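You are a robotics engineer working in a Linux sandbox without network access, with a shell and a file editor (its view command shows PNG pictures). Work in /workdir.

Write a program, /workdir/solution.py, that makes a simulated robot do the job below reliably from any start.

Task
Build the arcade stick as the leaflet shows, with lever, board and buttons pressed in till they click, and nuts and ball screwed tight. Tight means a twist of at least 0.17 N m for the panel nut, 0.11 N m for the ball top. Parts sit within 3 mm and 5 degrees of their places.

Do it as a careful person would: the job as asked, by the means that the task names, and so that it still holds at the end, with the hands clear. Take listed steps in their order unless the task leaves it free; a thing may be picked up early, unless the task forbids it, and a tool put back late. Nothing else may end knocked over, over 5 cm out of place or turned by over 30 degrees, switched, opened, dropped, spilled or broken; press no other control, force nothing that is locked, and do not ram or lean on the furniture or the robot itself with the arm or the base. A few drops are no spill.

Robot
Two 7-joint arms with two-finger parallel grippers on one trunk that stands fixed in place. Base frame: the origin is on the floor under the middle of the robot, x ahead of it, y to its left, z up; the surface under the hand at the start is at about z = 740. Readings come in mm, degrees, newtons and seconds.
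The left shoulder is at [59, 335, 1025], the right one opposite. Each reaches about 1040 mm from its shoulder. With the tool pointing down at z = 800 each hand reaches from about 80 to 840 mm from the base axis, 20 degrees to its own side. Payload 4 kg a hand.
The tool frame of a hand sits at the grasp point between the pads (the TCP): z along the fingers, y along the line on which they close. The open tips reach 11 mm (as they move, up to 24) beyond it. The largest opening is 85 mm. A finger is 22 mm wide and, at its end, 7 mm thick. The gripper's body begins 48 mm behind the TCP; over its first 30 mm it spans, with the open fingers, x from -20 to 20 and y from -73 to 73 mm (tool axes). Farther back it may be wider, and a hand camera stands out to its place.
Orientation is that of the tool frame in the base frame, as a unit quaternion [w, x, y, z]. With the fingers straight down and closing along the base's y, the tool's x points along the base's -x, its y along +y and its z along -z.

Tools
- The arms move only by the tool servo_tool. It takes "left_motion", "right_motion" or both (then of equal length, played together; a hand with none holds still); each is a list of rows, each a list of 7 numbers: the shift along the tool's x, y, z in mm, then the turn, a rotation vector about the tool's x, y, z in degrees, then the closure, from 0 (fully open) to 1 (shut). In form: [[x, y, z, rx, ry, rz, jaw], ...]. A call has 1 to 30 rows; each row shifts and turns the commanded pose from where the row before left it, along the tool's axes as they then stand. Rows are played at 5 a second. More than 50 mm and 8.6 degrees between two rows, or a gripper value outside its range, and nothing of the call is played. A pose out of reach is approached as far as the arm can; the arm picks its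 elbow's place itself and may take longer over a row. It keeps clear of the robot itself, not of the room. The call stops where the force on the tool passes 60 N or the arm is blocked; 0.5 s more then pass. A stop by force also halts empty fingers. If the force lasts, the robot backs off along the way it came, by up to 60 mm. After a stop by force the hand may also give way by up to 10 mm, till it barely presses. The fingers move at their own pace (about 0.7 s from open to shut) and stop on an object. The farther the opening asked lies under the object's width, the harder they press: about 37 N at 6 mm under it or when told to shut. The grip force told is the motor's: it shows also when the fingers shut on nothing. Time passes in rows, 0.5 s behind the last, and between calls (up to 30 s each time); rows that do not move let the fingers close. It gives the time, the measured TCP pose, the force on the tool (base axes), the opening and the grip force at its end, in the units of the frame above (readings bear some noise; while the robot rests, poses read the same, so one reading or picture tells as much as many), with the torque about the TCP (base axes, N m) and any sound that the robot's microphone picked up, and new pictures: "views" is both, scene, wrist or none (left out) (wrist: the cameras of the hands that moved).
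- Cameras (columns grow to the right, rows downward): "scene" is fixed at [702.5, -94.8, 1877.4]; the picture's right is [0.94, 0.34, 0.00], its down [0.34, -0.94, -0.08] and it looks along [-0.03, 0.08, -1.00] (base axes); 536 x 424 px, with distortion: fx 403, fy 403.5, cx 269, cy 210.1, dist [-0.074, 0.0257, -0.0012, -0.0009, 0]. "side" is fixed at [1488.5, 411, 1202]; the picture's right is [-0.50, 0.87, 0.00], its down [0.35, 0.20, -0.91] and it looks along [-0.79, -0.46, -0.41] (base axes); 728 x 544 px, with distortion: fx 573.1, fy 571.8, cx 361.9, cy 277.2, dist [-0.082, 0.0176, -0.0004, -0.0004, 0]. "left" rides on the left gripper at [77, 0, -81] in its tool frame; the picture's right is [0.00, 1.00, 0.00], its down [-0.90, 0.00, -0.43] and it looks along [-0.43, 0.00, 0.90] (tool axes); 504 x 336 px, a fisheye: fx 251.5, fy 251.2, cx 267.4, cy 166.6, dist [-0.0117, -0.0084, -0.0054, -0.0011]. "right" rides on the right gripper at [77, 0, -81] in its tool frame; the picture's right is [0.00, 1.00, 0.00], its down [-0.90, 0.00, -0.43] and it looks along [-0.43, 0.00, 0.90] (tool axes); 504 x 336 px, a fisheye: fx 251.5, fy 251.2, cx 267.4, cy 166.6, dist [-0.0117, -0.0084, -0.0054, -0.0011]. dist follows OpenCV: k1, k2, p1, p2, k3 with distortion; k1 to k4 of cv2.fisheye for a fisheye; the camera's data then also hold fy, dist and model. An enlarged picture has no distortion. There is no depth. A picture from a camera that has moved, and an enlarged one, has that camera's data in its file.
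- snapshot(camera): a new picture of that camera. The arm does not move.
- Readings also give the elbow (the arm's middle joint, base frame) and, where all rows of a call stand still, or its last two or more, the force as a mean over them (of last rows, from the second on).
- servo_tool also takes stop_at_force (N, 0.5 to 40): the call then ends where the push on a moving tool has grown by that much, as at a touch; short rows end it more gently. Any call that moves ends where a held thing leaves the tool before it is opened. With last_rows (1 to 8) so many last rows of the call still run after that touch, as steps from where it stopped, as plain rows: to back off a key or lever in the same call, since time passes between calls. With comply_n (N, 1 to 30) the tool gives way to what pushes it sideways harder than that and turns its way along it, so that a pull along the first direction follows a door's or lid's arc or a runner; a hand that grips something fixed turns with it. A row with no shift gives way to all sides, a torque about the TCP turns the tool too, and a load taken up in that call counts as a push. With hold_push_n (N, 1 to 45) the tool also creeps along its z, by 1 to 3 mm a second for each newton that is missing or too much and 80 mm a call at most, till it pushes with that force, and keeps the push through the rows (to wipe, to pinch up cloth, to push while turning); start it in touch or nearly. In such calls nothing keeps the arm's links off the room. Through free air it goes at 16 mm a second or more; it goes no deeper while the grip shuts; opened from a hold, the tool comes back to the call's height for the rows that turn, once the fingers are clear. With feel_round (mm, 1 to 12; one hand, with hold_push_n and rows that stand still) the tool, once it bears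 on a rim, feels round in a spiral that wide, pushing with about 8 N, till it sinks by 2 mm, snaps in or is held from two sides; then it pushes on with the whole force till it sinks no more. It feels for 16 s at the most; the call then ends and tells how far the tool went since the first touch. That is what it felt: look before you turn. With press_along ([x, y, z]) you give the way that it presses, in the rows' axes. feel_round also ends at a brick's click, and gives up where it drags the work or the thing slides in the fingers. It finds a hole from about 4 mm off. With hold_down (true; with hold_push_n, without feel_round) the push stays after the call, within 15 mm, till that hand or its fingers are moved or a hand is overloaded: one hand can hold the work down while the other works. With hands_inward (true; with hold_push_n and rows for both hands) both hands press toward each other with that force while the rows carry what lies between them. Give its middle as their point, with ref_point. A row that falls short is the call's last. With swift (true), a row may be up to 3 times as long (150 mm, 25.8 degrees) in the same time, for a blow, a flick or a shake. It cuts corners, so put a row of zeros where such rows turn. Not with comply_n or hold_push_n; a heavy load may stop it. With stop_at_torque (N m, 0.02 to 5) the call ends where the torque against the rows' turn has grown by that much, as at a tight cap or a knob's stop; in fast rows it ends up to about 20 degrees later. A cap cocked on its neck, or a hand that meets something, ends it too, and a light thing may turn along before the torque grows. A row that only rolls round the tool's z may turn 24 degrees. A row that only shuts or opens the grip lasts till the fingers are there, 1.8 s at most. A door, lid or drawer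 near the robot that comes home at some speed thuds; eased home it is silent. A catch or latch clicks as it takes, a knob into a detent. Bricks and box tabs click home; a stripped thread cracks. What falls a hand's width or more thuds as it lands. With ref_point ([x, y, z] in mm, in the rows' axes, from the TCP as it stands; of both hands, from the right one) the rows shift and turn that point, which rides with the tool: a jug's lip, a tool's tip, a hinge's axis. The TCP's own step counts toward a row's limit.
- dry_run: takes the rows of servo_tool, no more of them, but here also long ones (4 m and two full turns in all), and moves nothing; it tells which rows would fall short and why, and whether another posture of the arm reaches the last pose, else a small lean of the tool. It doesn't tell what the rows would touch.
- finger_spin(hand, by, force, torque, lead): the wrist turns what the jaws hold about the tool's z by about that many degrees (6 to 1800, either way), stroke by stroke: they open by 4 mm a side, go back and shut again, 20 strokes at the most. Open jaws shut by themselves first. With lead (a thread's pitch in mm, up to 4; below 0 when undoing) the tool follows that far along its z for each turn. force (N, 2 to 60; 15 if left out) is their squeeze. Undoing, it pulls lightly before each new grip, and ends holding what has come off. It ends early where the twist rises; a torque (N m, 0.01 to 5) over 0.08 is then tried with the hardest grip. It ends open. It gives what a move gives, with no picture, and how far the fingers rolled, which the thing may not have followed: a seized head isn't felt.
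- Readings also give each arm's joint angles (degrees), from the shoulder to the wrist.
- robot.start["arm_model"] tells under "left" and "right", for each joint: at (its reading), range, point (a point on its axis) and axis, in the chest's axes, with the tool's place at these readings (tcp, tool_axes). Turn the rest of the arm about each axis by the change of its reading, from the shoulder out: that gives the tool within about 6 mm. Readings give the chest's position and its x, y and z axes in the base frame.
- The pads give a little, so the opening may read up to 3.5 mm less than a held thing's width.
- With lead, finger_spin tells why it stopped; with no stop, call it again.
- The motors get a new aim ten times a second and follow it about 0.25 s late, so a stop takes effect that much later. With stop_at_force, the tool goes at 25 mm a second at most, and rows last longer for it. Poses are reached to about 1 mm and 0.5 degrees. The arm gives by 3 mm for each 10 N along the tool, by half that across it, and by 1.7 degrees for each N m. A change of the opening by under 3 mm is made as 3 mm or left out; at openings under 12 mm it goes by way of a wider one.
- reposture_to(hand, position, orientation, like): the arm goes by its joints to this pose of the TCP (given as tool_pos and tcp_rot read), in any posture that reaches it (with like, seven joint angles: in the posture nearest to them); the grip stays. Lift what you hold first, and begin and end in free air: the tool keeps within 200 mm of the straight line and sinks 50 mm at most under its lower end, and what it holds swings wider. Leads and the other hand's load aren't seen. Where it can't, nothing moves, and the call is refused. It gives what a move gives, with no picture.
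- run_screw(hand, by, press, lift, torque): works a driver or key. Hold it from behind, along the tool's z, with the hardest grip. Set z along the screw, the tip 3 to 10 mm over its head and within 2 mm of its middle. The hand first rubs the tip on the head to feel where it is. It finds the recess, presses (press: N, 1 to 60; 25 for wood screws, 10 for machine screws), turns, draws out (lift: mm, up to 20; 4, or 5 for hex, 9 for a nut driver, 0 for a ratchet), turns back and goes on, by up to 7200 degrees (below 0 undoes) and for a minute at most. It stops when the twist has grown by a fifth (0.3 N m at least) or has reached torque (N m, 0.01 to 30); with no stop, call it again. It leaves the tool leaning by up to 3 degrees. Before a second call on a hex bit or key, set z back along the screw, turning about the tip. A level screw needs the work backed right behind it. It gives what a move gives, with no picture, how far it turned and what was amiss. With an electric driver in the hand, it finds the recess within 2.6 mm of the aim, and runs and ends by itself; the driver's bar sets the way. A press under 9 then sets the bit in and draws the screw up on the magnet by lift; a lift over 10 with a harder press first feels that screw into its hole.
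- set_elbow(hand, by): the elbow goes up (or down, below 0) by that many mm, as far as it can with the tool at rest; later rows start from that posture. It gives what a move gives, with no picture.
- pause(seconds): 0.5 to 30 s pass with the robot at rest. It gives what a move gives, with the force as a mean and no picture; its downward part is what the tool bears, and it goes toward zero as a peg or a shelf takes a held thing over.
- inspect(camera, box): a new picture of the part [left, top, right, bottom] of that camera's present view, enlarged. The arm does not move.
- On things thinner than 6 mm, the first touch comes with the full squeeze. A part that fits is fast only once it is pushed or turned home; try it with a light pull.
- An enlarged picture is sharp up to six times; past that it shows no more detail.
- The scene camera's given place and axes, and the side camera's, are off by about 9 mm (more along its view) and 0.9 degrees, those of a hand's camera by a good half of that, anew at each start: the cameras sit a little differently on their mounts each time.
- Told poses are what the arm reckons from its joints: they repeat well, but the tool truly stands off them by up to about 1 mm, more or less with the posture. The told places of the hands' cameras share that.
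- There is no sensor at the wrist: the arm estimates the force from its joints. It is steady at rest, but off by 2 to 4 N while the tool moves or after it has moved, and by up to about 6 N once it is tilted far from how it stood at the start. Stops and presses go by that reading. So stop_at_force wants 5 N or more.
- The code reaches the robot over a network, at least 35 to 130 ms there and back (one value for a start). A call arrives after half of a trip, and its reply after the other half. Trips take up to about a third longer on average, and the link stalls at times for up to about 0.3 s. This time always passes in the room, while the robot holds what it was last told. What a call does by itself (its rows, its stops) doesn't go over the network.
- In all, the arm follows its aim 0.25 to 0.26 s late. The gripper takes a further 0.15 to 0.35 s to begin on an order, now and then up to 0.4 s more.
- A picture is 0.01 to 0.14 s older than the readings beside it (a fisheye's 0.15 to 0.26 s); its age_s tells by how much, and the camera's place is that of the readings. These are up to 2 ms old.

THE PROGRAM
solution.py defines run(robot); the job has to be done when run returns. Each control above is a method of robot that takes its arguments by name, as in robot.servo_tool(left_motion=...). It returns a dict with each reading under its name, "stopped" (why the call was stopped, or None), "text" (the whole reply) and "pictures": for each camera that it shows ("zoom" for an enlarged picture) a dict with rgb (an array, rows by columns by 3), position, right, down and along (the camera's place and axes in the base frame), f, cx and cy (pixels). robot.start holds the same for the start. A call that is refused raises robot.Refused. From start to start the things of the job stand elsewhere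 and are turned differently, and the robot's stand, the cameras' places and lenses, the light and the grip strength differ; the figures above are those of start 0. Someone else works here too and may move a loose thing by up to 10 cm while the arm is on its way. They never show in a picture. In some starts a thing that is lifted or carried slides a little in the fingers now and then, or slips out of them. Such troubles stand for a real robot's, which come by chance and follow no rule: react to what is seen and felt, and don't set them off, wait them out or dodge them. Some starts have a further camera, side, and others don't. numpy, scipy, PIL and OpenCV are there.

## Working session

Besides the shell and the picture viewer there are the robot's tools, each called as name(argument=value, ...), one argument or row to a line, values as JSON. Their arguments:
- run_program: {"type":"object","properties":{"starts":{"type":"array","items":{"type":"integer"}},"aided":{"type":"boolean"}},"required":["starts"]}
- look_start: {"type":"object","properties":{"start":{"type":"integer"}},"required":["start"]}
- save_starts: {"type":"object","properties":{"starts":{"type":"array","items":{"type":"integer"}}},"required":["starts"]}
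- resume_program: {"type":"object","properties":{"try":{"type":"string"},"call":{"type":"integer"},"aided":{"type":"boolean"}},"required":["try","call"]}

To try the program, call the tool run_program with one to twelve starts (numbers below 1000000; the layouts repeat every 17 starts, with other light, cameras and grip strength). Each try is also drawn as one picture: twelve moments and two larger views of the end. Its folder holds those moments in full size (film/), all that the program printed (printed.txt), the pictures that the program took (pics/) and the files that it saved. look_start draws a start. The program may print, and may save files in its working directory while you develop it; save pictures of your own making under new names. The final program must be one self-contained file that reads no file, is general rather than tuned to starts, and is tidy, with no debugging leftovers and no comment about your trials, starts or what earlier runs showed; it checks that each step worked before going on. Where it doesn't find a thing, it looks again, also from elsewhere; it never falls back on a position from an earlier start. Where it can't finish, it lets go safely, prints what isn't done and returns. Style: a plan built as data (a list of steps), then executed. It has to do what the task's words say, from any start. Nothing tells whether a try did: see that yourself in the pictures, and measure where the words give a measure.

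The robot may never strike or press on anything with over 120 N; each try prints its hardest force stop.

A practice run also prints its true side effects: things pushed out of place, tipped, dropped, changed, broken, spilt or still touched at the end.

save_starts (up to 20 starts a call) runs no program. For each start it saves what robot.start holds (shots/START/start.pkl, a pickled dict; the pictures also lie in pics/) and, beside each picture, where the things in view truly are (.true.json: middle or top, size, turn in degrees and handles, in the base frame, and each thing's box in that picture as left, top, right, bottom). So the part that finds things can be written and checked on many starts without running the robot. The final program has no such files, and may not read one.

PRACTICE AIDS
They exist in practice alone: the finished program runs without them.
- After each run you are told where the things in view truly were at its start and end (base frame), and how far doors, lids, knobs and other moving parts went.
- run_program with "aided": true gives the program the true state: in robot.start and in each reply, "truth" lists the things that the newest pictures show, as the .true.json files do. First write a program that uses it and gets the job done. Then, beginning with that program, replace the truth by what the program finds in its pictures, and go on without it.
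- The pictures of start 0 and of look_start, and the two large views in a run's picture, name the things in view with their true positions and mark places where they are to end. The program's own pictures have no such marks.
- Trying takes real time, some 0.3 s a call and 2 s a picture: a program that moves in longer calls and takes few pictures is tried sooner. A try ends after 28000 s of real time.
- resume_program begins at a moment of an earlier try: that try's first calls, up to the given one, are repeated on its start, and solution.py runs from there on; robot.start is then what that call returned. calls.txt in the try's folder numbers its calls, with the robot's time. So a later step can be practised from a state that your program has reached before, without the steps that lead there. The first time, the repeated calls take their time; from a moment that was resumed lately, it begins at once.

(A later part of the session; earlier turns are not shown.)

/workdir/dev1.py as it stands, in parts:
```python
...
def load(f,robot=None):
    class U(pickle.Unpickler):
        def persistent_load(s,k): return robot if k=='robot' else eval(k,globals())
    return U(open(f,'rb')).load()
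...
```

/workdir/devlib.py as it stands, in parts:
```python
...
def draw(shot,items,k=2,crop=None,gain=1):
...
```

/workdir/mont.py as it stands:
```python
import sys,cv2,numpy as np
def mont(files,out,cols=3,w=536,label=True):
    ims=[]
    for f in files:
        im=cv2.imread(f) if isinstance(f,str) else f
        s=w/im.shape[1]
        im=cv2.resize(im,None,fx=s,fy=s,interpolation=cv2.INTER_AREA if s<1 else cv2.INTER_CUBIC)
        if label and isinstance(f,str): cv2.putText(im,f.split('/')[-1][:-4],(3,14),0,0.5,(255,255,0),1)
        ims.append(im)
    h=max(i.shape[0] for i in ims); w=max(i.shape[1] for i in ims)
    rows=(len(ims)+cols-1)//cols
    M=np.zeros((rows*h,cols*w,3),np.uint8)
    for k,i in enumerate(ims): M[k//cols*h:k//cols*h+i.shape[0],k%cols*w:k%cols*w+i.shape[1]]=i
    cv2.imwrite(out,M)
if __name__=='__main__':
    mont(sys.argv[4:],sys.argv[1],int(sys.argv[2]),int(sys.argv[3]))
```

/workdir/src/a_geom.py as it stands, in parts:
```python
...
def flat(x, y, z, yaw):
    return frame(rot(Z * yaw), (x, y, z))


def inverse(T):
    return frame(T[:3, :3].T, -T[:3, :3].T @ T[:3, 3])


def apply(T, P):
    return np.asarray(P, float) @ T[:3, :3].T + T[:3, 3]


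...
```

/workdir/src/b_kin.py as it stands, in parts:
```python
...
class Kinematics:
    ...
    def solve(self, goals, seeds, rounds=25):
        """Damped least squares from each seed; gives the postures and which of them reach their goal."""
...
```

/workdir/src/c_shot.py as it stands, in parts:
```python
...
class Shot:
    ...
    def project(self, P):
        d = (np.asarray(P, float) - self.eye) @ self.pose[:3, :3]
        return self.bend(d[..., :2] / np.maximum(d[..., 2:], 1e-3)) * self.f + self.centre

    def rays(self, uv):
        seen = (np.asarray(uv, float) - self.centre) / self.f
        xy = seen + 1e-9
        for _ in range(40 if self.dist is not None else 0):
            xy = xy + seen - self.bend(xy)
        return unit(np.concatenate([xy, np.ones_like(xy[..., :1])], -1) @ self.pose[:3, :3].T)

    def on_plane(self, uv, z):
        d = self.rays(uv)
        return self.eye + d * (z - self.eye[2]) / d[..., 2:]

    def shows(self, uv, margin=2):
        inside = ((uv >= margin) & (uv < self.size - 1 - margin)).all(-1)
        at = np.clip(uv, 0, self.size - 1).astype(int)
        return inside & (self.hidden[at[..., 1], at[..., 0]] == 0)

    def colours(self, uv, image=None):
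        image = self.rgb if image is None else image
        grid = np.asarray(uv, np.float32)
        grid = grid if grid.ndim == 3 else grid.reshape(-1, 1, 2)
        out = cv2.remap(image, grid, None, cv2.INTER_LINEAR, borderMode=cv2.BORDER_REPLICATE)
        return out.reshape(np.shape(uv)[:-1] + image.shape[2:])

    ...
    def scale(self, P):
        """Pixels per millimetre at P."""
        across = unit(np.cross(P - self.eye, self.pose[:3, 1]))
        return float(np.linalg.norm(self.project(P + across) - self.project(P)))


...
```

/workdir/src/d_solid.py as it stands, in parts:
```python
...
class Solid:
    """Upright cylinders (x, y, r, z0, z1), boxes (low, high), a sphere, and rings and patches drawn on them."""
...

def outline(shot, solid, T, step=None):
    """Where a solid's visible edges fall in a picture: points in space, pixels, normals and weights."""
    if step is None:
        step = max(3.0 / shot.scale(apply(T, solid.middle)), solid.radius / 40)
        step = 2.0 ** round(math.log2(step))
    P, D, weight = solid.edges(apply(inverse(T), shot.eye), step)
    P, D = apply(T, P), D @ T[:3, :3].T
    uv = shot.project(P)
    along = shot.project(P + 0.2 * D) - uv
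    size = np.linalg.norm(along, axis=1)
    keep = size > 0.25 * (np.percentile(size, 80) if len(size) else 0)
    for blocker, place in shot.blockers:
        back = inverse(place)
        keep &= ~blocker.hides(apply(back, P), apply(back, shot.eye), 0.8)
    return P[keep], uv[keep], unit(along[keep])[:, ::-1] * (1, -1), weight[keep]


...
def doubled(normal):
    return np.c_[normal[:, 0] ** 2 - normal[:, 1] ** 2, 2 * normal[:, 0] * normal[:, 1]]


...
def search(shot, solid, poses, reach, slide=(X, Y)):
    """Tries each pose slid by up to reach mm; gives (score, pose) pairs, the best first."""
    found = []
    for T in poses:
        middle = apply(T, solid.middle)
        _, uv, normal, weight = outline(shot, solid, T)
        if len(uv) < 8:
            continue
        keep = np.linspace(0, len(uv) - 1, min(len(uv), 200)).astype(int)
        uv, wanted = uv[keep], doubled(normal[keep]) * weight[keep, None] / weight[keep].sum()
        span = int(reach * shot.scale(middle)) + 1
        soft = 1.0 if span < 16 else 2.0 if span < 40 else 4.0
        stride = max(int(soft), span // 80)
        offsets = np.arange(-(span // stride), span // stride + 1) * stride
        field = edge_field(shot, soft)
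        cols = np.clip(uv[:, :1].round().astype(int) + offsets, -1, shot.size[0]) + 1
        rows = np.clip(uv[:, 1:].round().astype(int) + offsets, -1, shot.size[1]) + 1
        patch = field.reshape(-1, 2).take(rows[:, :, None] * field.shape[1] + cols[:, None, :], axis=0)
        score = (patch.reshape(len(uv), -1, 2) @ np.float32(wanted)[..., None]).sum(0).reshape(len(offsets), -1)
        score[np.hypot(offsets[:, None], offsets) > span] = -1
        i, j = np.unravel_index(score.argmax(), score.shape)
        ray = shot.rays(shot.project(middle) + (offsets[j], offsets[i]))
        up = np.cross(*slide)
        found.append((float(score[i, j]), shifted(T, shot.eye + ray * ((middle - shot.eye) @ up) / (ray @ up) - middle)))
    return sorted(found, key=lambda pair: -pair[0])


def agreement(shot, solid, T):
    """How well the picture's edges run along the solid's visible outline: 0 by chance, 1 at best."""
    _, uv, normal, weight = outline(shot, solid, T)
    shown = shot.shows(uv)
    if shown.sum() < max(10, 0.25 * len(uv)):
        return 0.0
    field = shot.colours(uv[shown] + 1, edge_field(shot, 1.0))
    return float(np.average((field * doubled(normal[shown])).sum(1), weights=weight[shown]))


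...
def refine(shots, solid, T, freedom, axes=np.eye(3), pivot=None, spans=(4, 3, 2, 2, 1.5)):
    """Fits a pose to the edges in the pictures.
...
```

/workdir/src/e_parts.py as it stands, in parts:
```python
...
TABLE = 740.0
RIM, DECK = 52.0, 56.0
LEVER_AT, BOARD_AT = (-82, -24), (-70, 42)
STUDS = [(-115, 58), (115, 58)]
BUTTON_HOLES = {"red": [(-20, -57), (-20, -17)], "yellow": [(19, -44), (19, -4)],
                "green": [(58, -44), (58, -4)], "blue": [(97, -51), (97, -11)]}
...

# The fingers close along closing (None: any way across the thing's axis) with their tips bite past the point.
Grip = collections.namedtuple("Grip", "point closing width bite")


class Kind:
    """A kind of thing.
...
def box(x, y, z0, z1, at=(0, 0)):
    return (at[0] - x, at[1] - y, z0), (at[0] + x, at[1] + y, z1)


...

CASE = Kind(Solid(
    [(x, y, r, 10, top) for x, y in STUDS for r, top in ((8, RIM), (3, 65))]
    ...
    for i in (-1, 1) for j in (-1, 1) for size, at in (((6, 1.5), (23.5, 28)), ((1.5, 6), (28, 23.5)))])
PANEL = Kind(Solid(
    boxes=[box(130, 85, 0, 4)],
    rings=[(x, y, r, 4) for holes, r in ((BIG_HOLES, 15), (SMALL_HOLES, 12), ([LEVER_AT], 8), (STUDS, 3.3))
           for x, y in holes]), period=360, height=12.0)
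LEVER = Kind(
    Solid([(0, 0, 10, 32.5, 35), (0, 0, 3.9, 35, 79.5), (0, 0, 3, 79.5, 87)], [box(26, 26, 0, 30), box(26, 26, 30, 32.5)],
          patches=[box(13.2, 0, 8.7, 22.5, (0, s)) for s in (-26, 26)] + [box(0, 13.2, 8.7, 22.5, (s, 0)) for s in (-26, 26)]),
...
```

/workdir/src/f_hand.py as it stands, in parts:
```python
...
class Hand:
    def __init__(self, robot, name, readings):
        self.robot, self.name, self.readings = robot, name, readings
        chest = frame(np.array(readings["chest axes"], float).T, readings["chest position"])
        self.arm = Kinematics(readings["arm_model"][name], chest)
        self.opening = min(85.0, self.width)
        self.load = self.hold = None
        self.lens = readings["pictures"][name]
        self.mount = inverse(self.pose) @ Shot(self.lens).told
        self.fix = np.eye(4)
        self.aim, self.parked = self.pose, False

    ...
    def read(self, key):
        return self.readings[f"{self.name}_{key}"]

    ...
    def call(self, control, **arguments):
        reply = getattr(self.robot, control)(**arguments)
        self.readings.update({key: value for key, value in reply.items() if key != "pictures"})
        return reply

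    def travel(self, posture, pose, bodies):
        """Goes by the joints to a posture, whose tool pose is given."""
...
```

View /workdir/tmp/a.png

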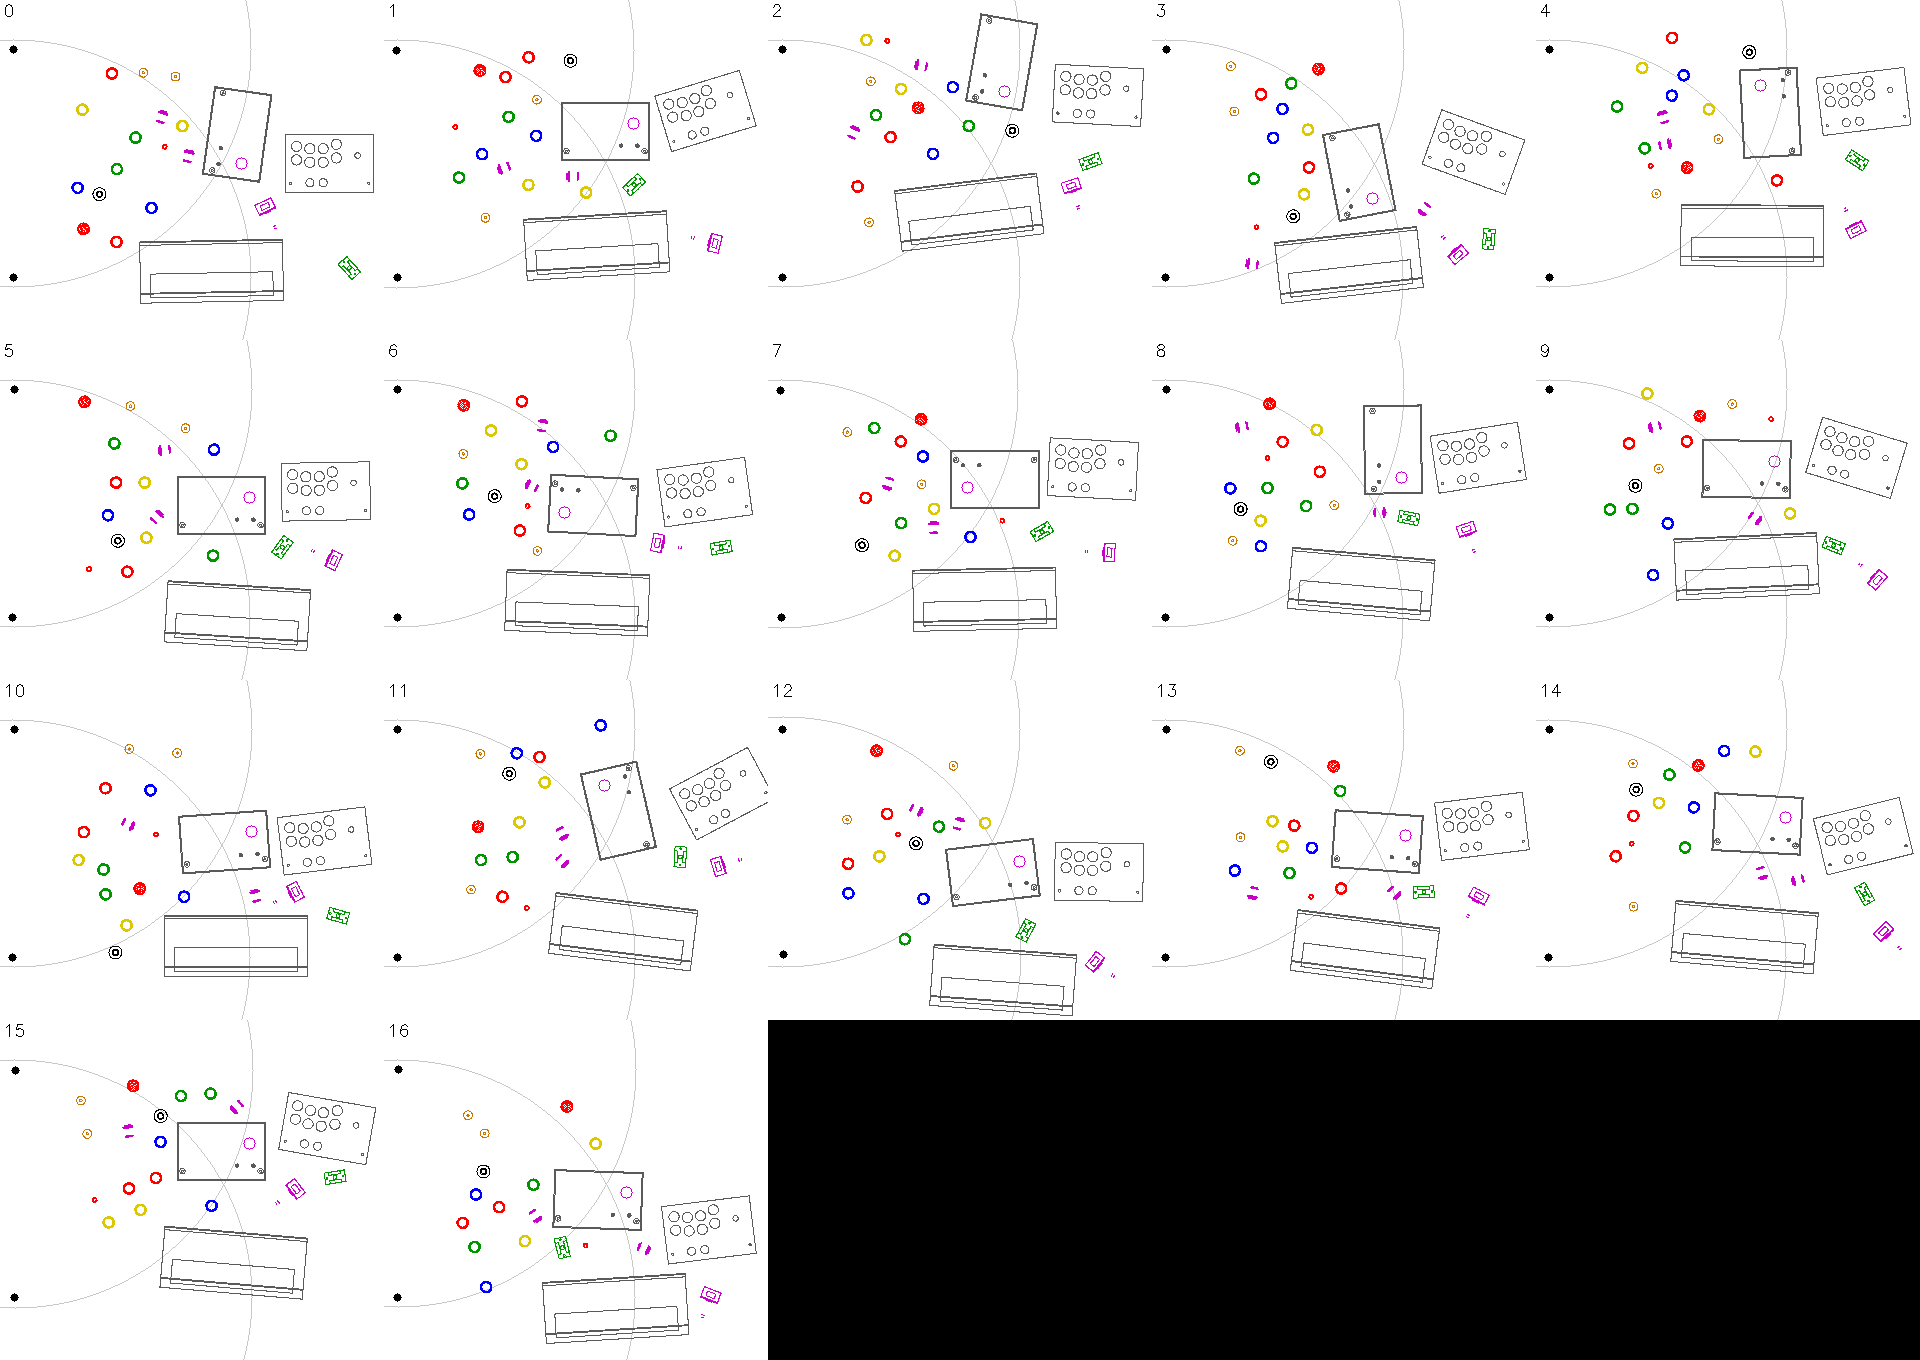

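```bash
cd /workdir && cat > tmp/t1.py <<'EOF'
exec(open('dev1.py').read())
from mont import mont
FULL=None
S=[load(f'runs/016_start3/v00{i}.pkl')[0] for i in(4,5,6,7)]
names='lx ly d th a b fl top W H wall rim bx by pr pz sr'.split()
def make(p):
    lx,ly,d,th,a,b,fl,top,W,H,wall,rim,bx,by,pr,pz,sr=p
    ribs=[box(*size,top,top,np.add((lx,ly),np.multiply(at,(i,j)))) for i in(-1,1) for j in(-1,1) for size,at in((((b-a)/2,th/2),((a+b)/2,d+th/2)),((th/2,(b-a)/2),(d+th/2,(a+b)/2)))]
    return Solid([(x,y,sr,fl,rim) for x,y in STUDS]+[(bx+x,by,pr,fl,pz) for x in(-24,24)],[box(W,wall/2,0,rim,(0,s*(H-wall/2))) for s in(-1,1)]+[box(wall/2,H,0,rim,(s*(W-wall/2),0)) for s in(-1,1)]+[box(W,H,0,fl)],patches=ribs+[box(W-wall,H-wall,fl,fl)])
T=flat(628.1,-25.9,740,101.7)
p=np.array([-82,-24,26.4,3,14,26,9,15,130,85,3,52,-70,42,5,15,8.])
Ts=[T]*4
def score(M,Ts):
    o=0
    for s,T in zip(S,Ts):
        _,uv,n,w=outline(s,M,T,1.)
        ok=s.shows(uv);uv,n=uv[ok],n[ok]
        g=np.linalg.norm(s.colours(uv+n*.7,s.tone)-s.colours(uv-n*.7,s.tone),axis=1);o+=(g/(g+8)).mean()
    return o
for h in(1,.5,.25):
    M=make(p);Ts=[refine([s],M,T,[1,1,.01,0,0,.3],spans=(3,2,1.5)) for s,T in zip(S,Ts)]
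    for i in range(len(p)):
        p[i]+=h*max((score(make(p+k*h*np.eye(len(p))[i]),Ts),-abs(k),k) for k in(-2,-1,0,1,2))[2]
    print(dict(zip(names,p.tolist())),[T[:2,3] for T in Ts])
M=make(p)
mont([draw(s,[(M,T)],800/s.size[0],gain=1.6) for s,T in zip(S,Ts)],'tmp/a.png',2,800)
EOF
python tmp/t1.py
```

```text
{'lx': -82.0, 'ly': -24.0, 'd': 26.4, 'th': 3.0, 'a': 14.0, 'b': 26.0, 'fl': 7.0, 'top': 15.0, 'W': 130.0, 'H': 84.0, 'wall': 3.0, 'rim': 51.0, 'bx': -70.0, 'by': 42.0, 'pr': 3.0, 'pz': 13.0, 'sr': 7.0} [array([627.82, -25.55]), array([627.89, -25.97]), array([627.43, -26.57]), array([627.38, -26.36])]
{'lx': -82.0, 'ly': -24.0, 'd': 26.4, 'th': 3.0, 'a': 14.0, 'b': 26.0, 'fl': 7.5, 'top': 15.0, 'W': 129.5, 'H': 84.5, 'wall': 3.0, 'rim': 50.5, 'bx': -69.0, 'by': 41.5, 'pr': 3.0, 'pz': 12.0, 'sr': 6.5} [array([626.51, -25.91]), array([627.58, -26.25]), array([628.01, -26.59]), array([627.4 , -26.34])]
{'lx': -81.75, 'ly': -23.5, 'd': 26.4, 'th': 3.0, 'a': 14.25, 'b': 25.75, 'fl': 8.0, 'top': 15.0, 'W': 129.5, 'H': 84.5, 'wall': 3.0, 'rim': 50.25, 'bx': -68.75, 'by': 41.5, 'pr': 3.0, 'pz': 11.75, 'sr': 6.75} [array([626.14, -26.41]), array([627.27, -26.43]), array([627.9 , -26.53]), array([627.36, -26.57])]
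```

View /workdir/tmp/a.png

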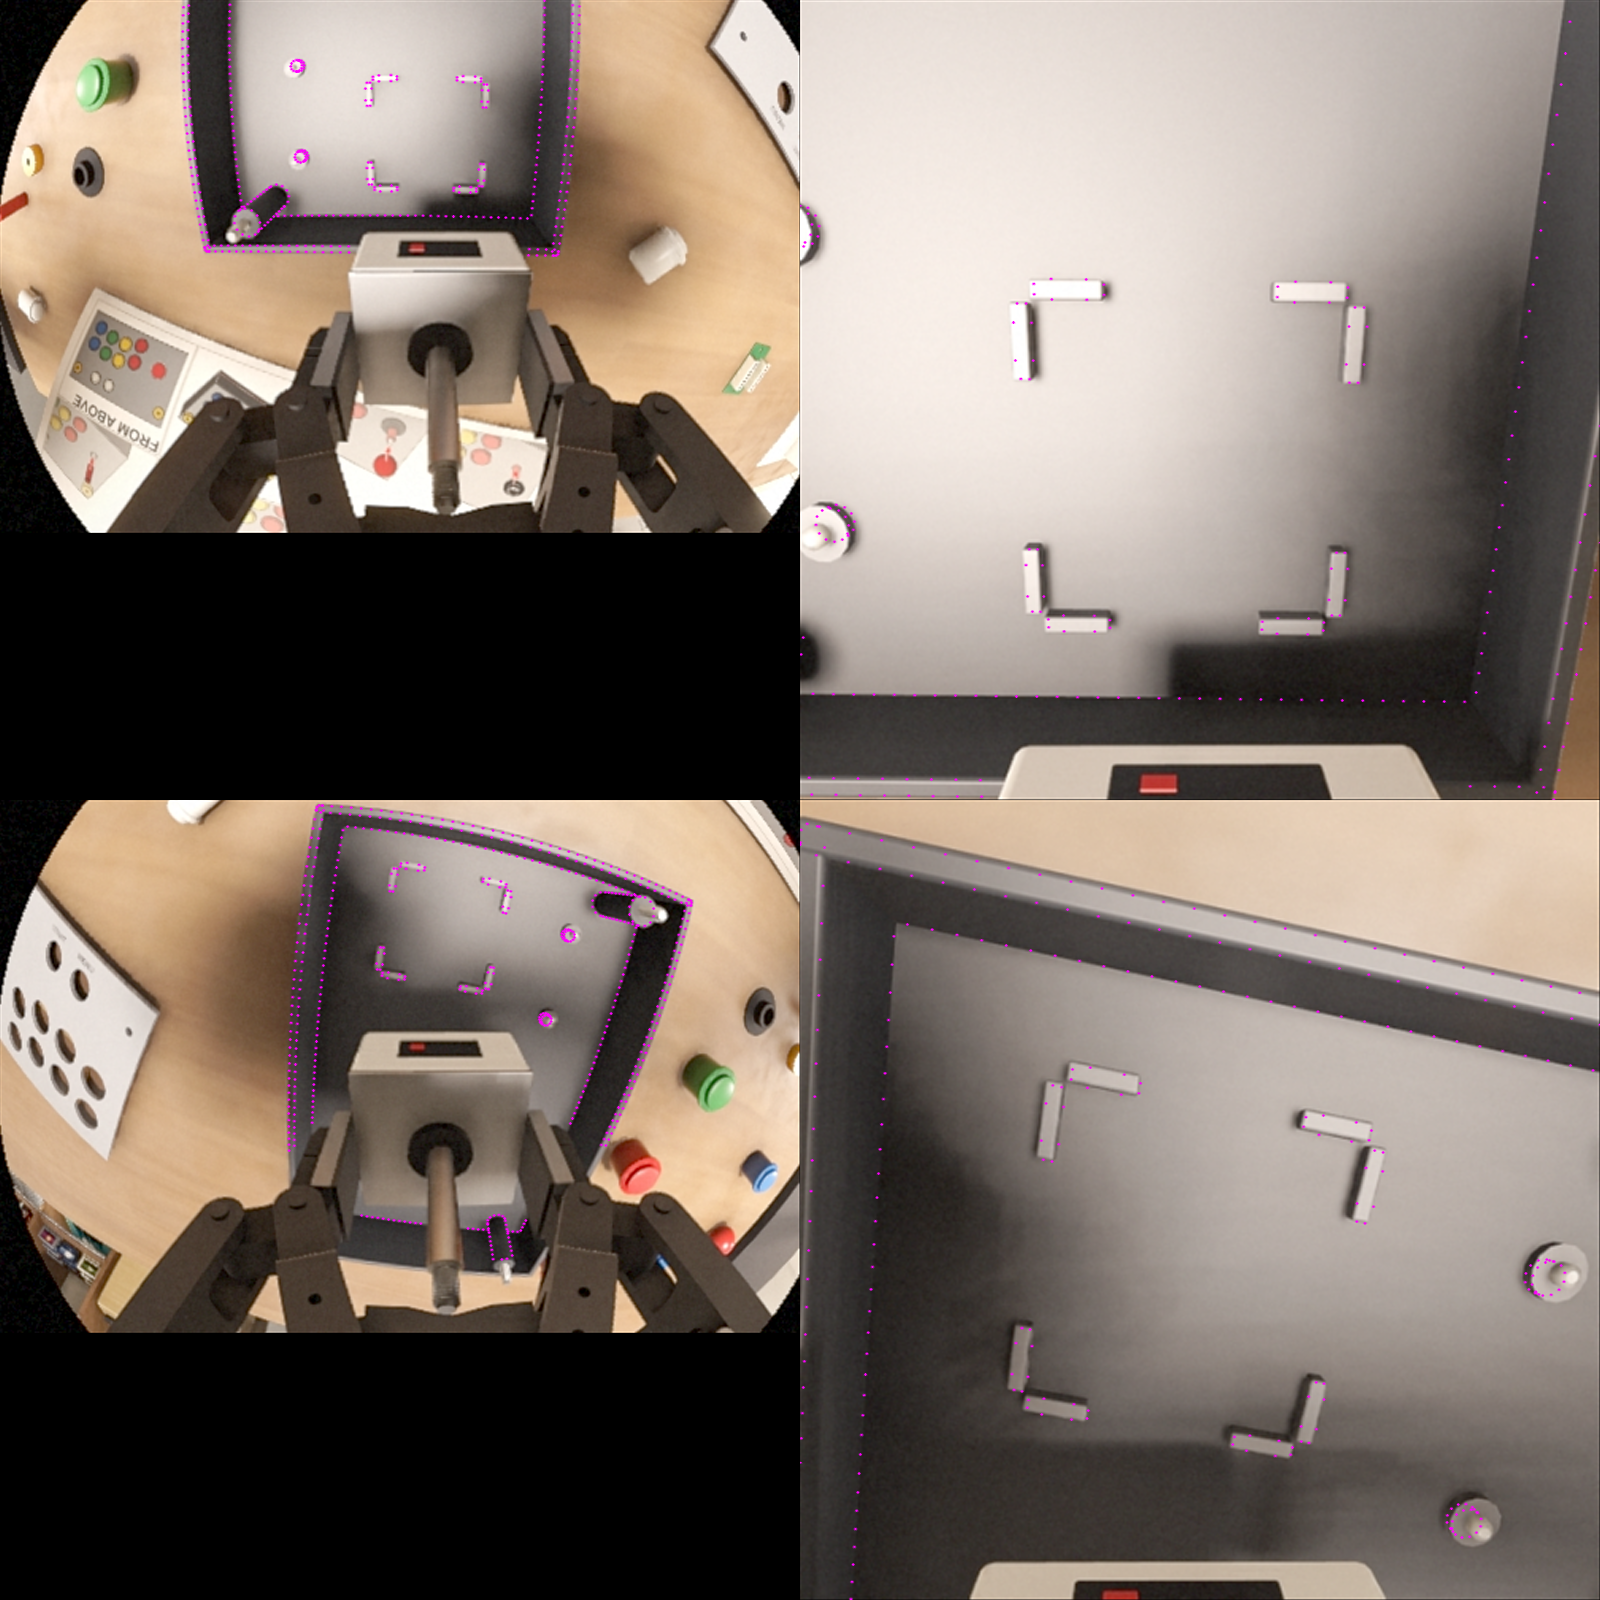

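```bash
cd /workdir && cat > tmp/t1.py <<'EOF'
exec(open('dev1.py').read())
FULL=None
S=[load(f'runs/016_start3/v00{i}.pkl')[0] for i in(4,5,6,7)]
T=flat(627.65,-26.15,740,101.6);B=inverse(T)
def tri(*obs):
    A=np.zeros((3,3));b=np.zeros(3)
    for i,u,v in obs:
        s=S[i];d=s.rays(np.array([u,v])*s.size[0]/800);M=np.eye(3)-np.outer(d,d);A+=M;b+=M@s.eye
    return apply(B,np.linalg.solve(A,b))
def pl(i,u,v,z): s=S[i];return apply(B,s.on_plane(np.array([u,v])*s.size[0]/800,740+z))
print([apply(B,s.eye) for s in S])
print('peg disc',tri((1,23,532),(3,759,472)),'tip',tri((1,14,538),(3,772,477)))
print('rib',tri((1,235,588),(3,577,384)),tri((1,234,579),(3,574,384)))
print('rib mid',tri((1,233,580),(3,572,386)), tri((1,539,581),(3,251,320)),tri((1,509,292),(3,256,608)),tri((1,266,289),(3,459,646)))
for z in(6,8,10): print(z,'floor corner',pl(1,676,697,z),pl(3,96,123,z),tri((1,676,697),(3,96,123)))
for z in(14,16,18): print(z,'pegs',pl(3,759,472,z),pl(3,675,721,z),pl(1,23,532,z))
print('stud',tri((0,232,238),(2,663,114)),'post',tri((0,245,221),(2,642,110)),'rim corner',tri((0,205,252),(2,693,101)),tri((0,560,258),(2,316,4)))
EOF
python tmp/t1.py; python - <<'EOF'
import json,glob
for f in glob.glob('/workdir/shots/3/pics/*scene*.true.json'):
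    for t in json.load(open(f))['things'][:7]: print(t['name'],t['size'],t['centre'])
EOF
```

```text
[array([-57.13, -22.55, 210.37]), array([-57.03, -22.57, 210.47]), array([-101.24,  -36.7 ,  211.63]), array([-101.24,  -36.7 ,  211.73])]
peg disc [-94.77  43.88   9.68] tip [-94.58  43.47  16.77]
rib [-102.72    4.28   18.23] [-102.7     5.33   11.12]
rib mid [-102.4     5.01   12.8 ] [-102.29  -52.27   10.15] [-53.77 -43.37  13.43] [-53.87  -3.33  14.03]
6 floor corner [-126.14  -82.31    6.  ] [-126.36  -82.14    6.  ] [-126.42  -82.42    5.25]
8 floor corner [-125.46  -81.73    8.  ] [-126.12  -81.69    8.  ] [-126.42  -82.42    5.25]
10 floor corner [-124.78  -81.14   10.  ] [-125.87  -81.25   10.  ] [-126.42  -82.42    5.25]
14 pegs [-94.86  41.97  14.  ] [-46.79  42.31  14.  ] [-94.02  42.65  14.  ]
16 pegs [-94.92  41.17  16.  ] [-47.34  41.51  16.  ] [-93.64  41.98  16.  ]
18 pegs [-94.99  40.37  18.  ] [-47.89  40.71  18.  ] [-93.27  41.32  18.  ]
stud [-116.99   60.39   64.06] post [-117.39   63.88   40.89] rim corner [-131.47   87.78   46.88] [-129.51  -84.47   52.63]
arcade stick case [260.0, 170.0, 66.0] [628.0, -26.0, 773.0]
top panel [260.0, 170.0, 4.0] [964.0, 34.0, 754.0]
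shaft sleeve [14.0, 14.0, 41.0] [326.0, -187.0, 760.0]
dust cover [38.0, 38.0, 12.0] [434.0, -155.0, 746.0]
lever unit [52.0, 52.0, 88.0] [901.0, -247.0, 766.0]
encoder board [60.0, 34.0, 13.0] [1009.0, -222.0, 746.0]
arcade button [34.0, 34.0, 34.0] [480.0, -11.0, 757.0]
```

```bash
cd /workdir && python - <<'EOF'
import re
def sub(f,a,b,n=1):
    s=open(f).read();assert a in s,(f,a);open(f,'w').write(s.replace(a,b,n))
E='src/e_parts.py'
s=open(E).read()
a=s.index('CASE = Kind(');b=s.index('PANEL = Kind(')
s=s[:a]+'''BRACKETS = [box(*size, 15, 15, np.add(LEVER_AT, np.multiply(at, (i, j))))
            for i in (-1, 1) for j in (-1, 1) for size, at in (((6, 1.5), (20, 27.9)), ((1.5, 6), (27.9, 20)))]
CASE = Kind(Solid(
    [(x, y, r, FLOOR, top) for x, y in STUDS for r, top in ((7, RIM), (3, 65))]
    + [(BOARD_AT[0] + x, BOARD_AT[1], r, FLOOR, top) for x in (-24, 24) for r, top in ((5, 14), (2, 19))],
    [box(130, 1.5, 0, RIM, (0, y)) for y in (-83.5, 83.5)] + [box(1.5, 85, 0, RIM, (x, 0)) for x in (-128.5, 128.5)]
    + [box(130, 85, 0, FLOOR)], patches=BRACKETS + [box(126.3, 81.6, FLOOR, FLOOR)]), period=360)
CASE_MARKS = Solid(CASE.solid.cylinders, patches=BRACKETS)
'''+s[b:]
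s=s.replace('RIM, DECK = 52.0, 56.0','FLOOR, RIM, DECK = 8.0, 52.0, 56.0').replace('(0, 0, 3, 79.5, 87)','(0, 0, 3, 79.5, 88)')
s=s.replace('''# The fingers close along closing (None: any way across the thing's axis) with their tips bite past the point.
Grip = collections.namedtuple("Grip", "point closing width bite")
''','''class Grip(collections.namedtuple("Grip", "point closing width bite play", defaults=[14.0])):
    """The fingers close along closing (None: any way across the thing's axis), their tips bite past the point."""

    @property
    def opening(self):
        return self.width + self.play
''')
s=s.replace("for x, y in holes]), period=360, height=12.0)","for x, y in holes]),\n    [Grip((*np.mean(pair, 0), 4), Y, 10, 10, 21) for pair in BUTTON_HOLES.values()], period=360, height=12.0)")
open(E,'w').write(s)

sub('src/d_solid.py','def outline(','''def merged(parts):
    """One solid of several, each with a pose that is square to the axes."""
    cylinders, boxes, rings, patches = [], [], [], []
    for solid, T in parts:
        cylinders += [(*apply(T, (x, y, 0))[:2], r, *(np.array(ends) + T[2, 3])) for x, y, r, *ends in solid.cylinders]
        rings += [(*apply(T, (x, y, 0))[:2], r, z + T[2, 3]) for x, y, r, z in solid.rings]
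        boxes += [np.sort(apply(T, corners), 0).round(3) for corners in solid.boxes]
        patches += [np.sort(apply(T, corners), 0).round(3) for corners in solid.patches]
    return Solid(cylinders, boxes, None, rings, patches)


def outline(''')
sub('src/d_solid.py','step = max(3.0 / shot.scale(apply(T, solid.middle)), solid.radius / 40)',
 'step = max(3.0 / shot.scale(apply(T, solid.middle)), solid.radius / 100)')
sub('src/d_solid.py','''    P, D = apply(T, P), D @ T[:3, :3].T
    uv = shot.project(P)
''','''    P, D = apply(T, P), D @ T[:3, :3].T
    uv = shot.project(P)
''')
sub('src/d_solid.py','''        if len(uv) < 8:
            continue
        keep = np.linspace(0, len(uv) - 1, min(len(uv), 200)).astype(int)
        uv, wanted = uv[keep], doubled(normal[keep]) * weight[keep, None] / weight[keep].sum()
        span = int(reach * shot.scale(middle)) + 1
''','''        span = int(reach * shot.scale(middle)) + 1
        keep = np.flatnonzero(((uv > -span) & (uv < shot.size + span)).all(1))
        if len(keep) < 8:
            continue
        keep = keep[np.linspace(0, len(keep) - 1, min(len(keep), 200)).astype(int)]
        uv, wanted = uv[keep], doubled(normal[keep]) * weight[keep, None] / weight[keep].sum()
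''')
sub('src/d_solid.py','if shown.sum() < max(10, 0.25 * len(uv)):','if shown.sum() < np.clip(0.25 * len(uv), 10, 80):')
sub('src/f_hand.py','self.aim, self.parked = self.pose, False','self.aim, self.parked, self.sounds = self.pose, False, []')
sub('src/f_hand.py','''        return reply

    def travel''','''        self.sounds += [reply["heard"]] if reply.get("heard") else []
        return reply

    def travel''')
EOF
grep -n "PLAY" src/*.py | wc -l
```

```text
7
```

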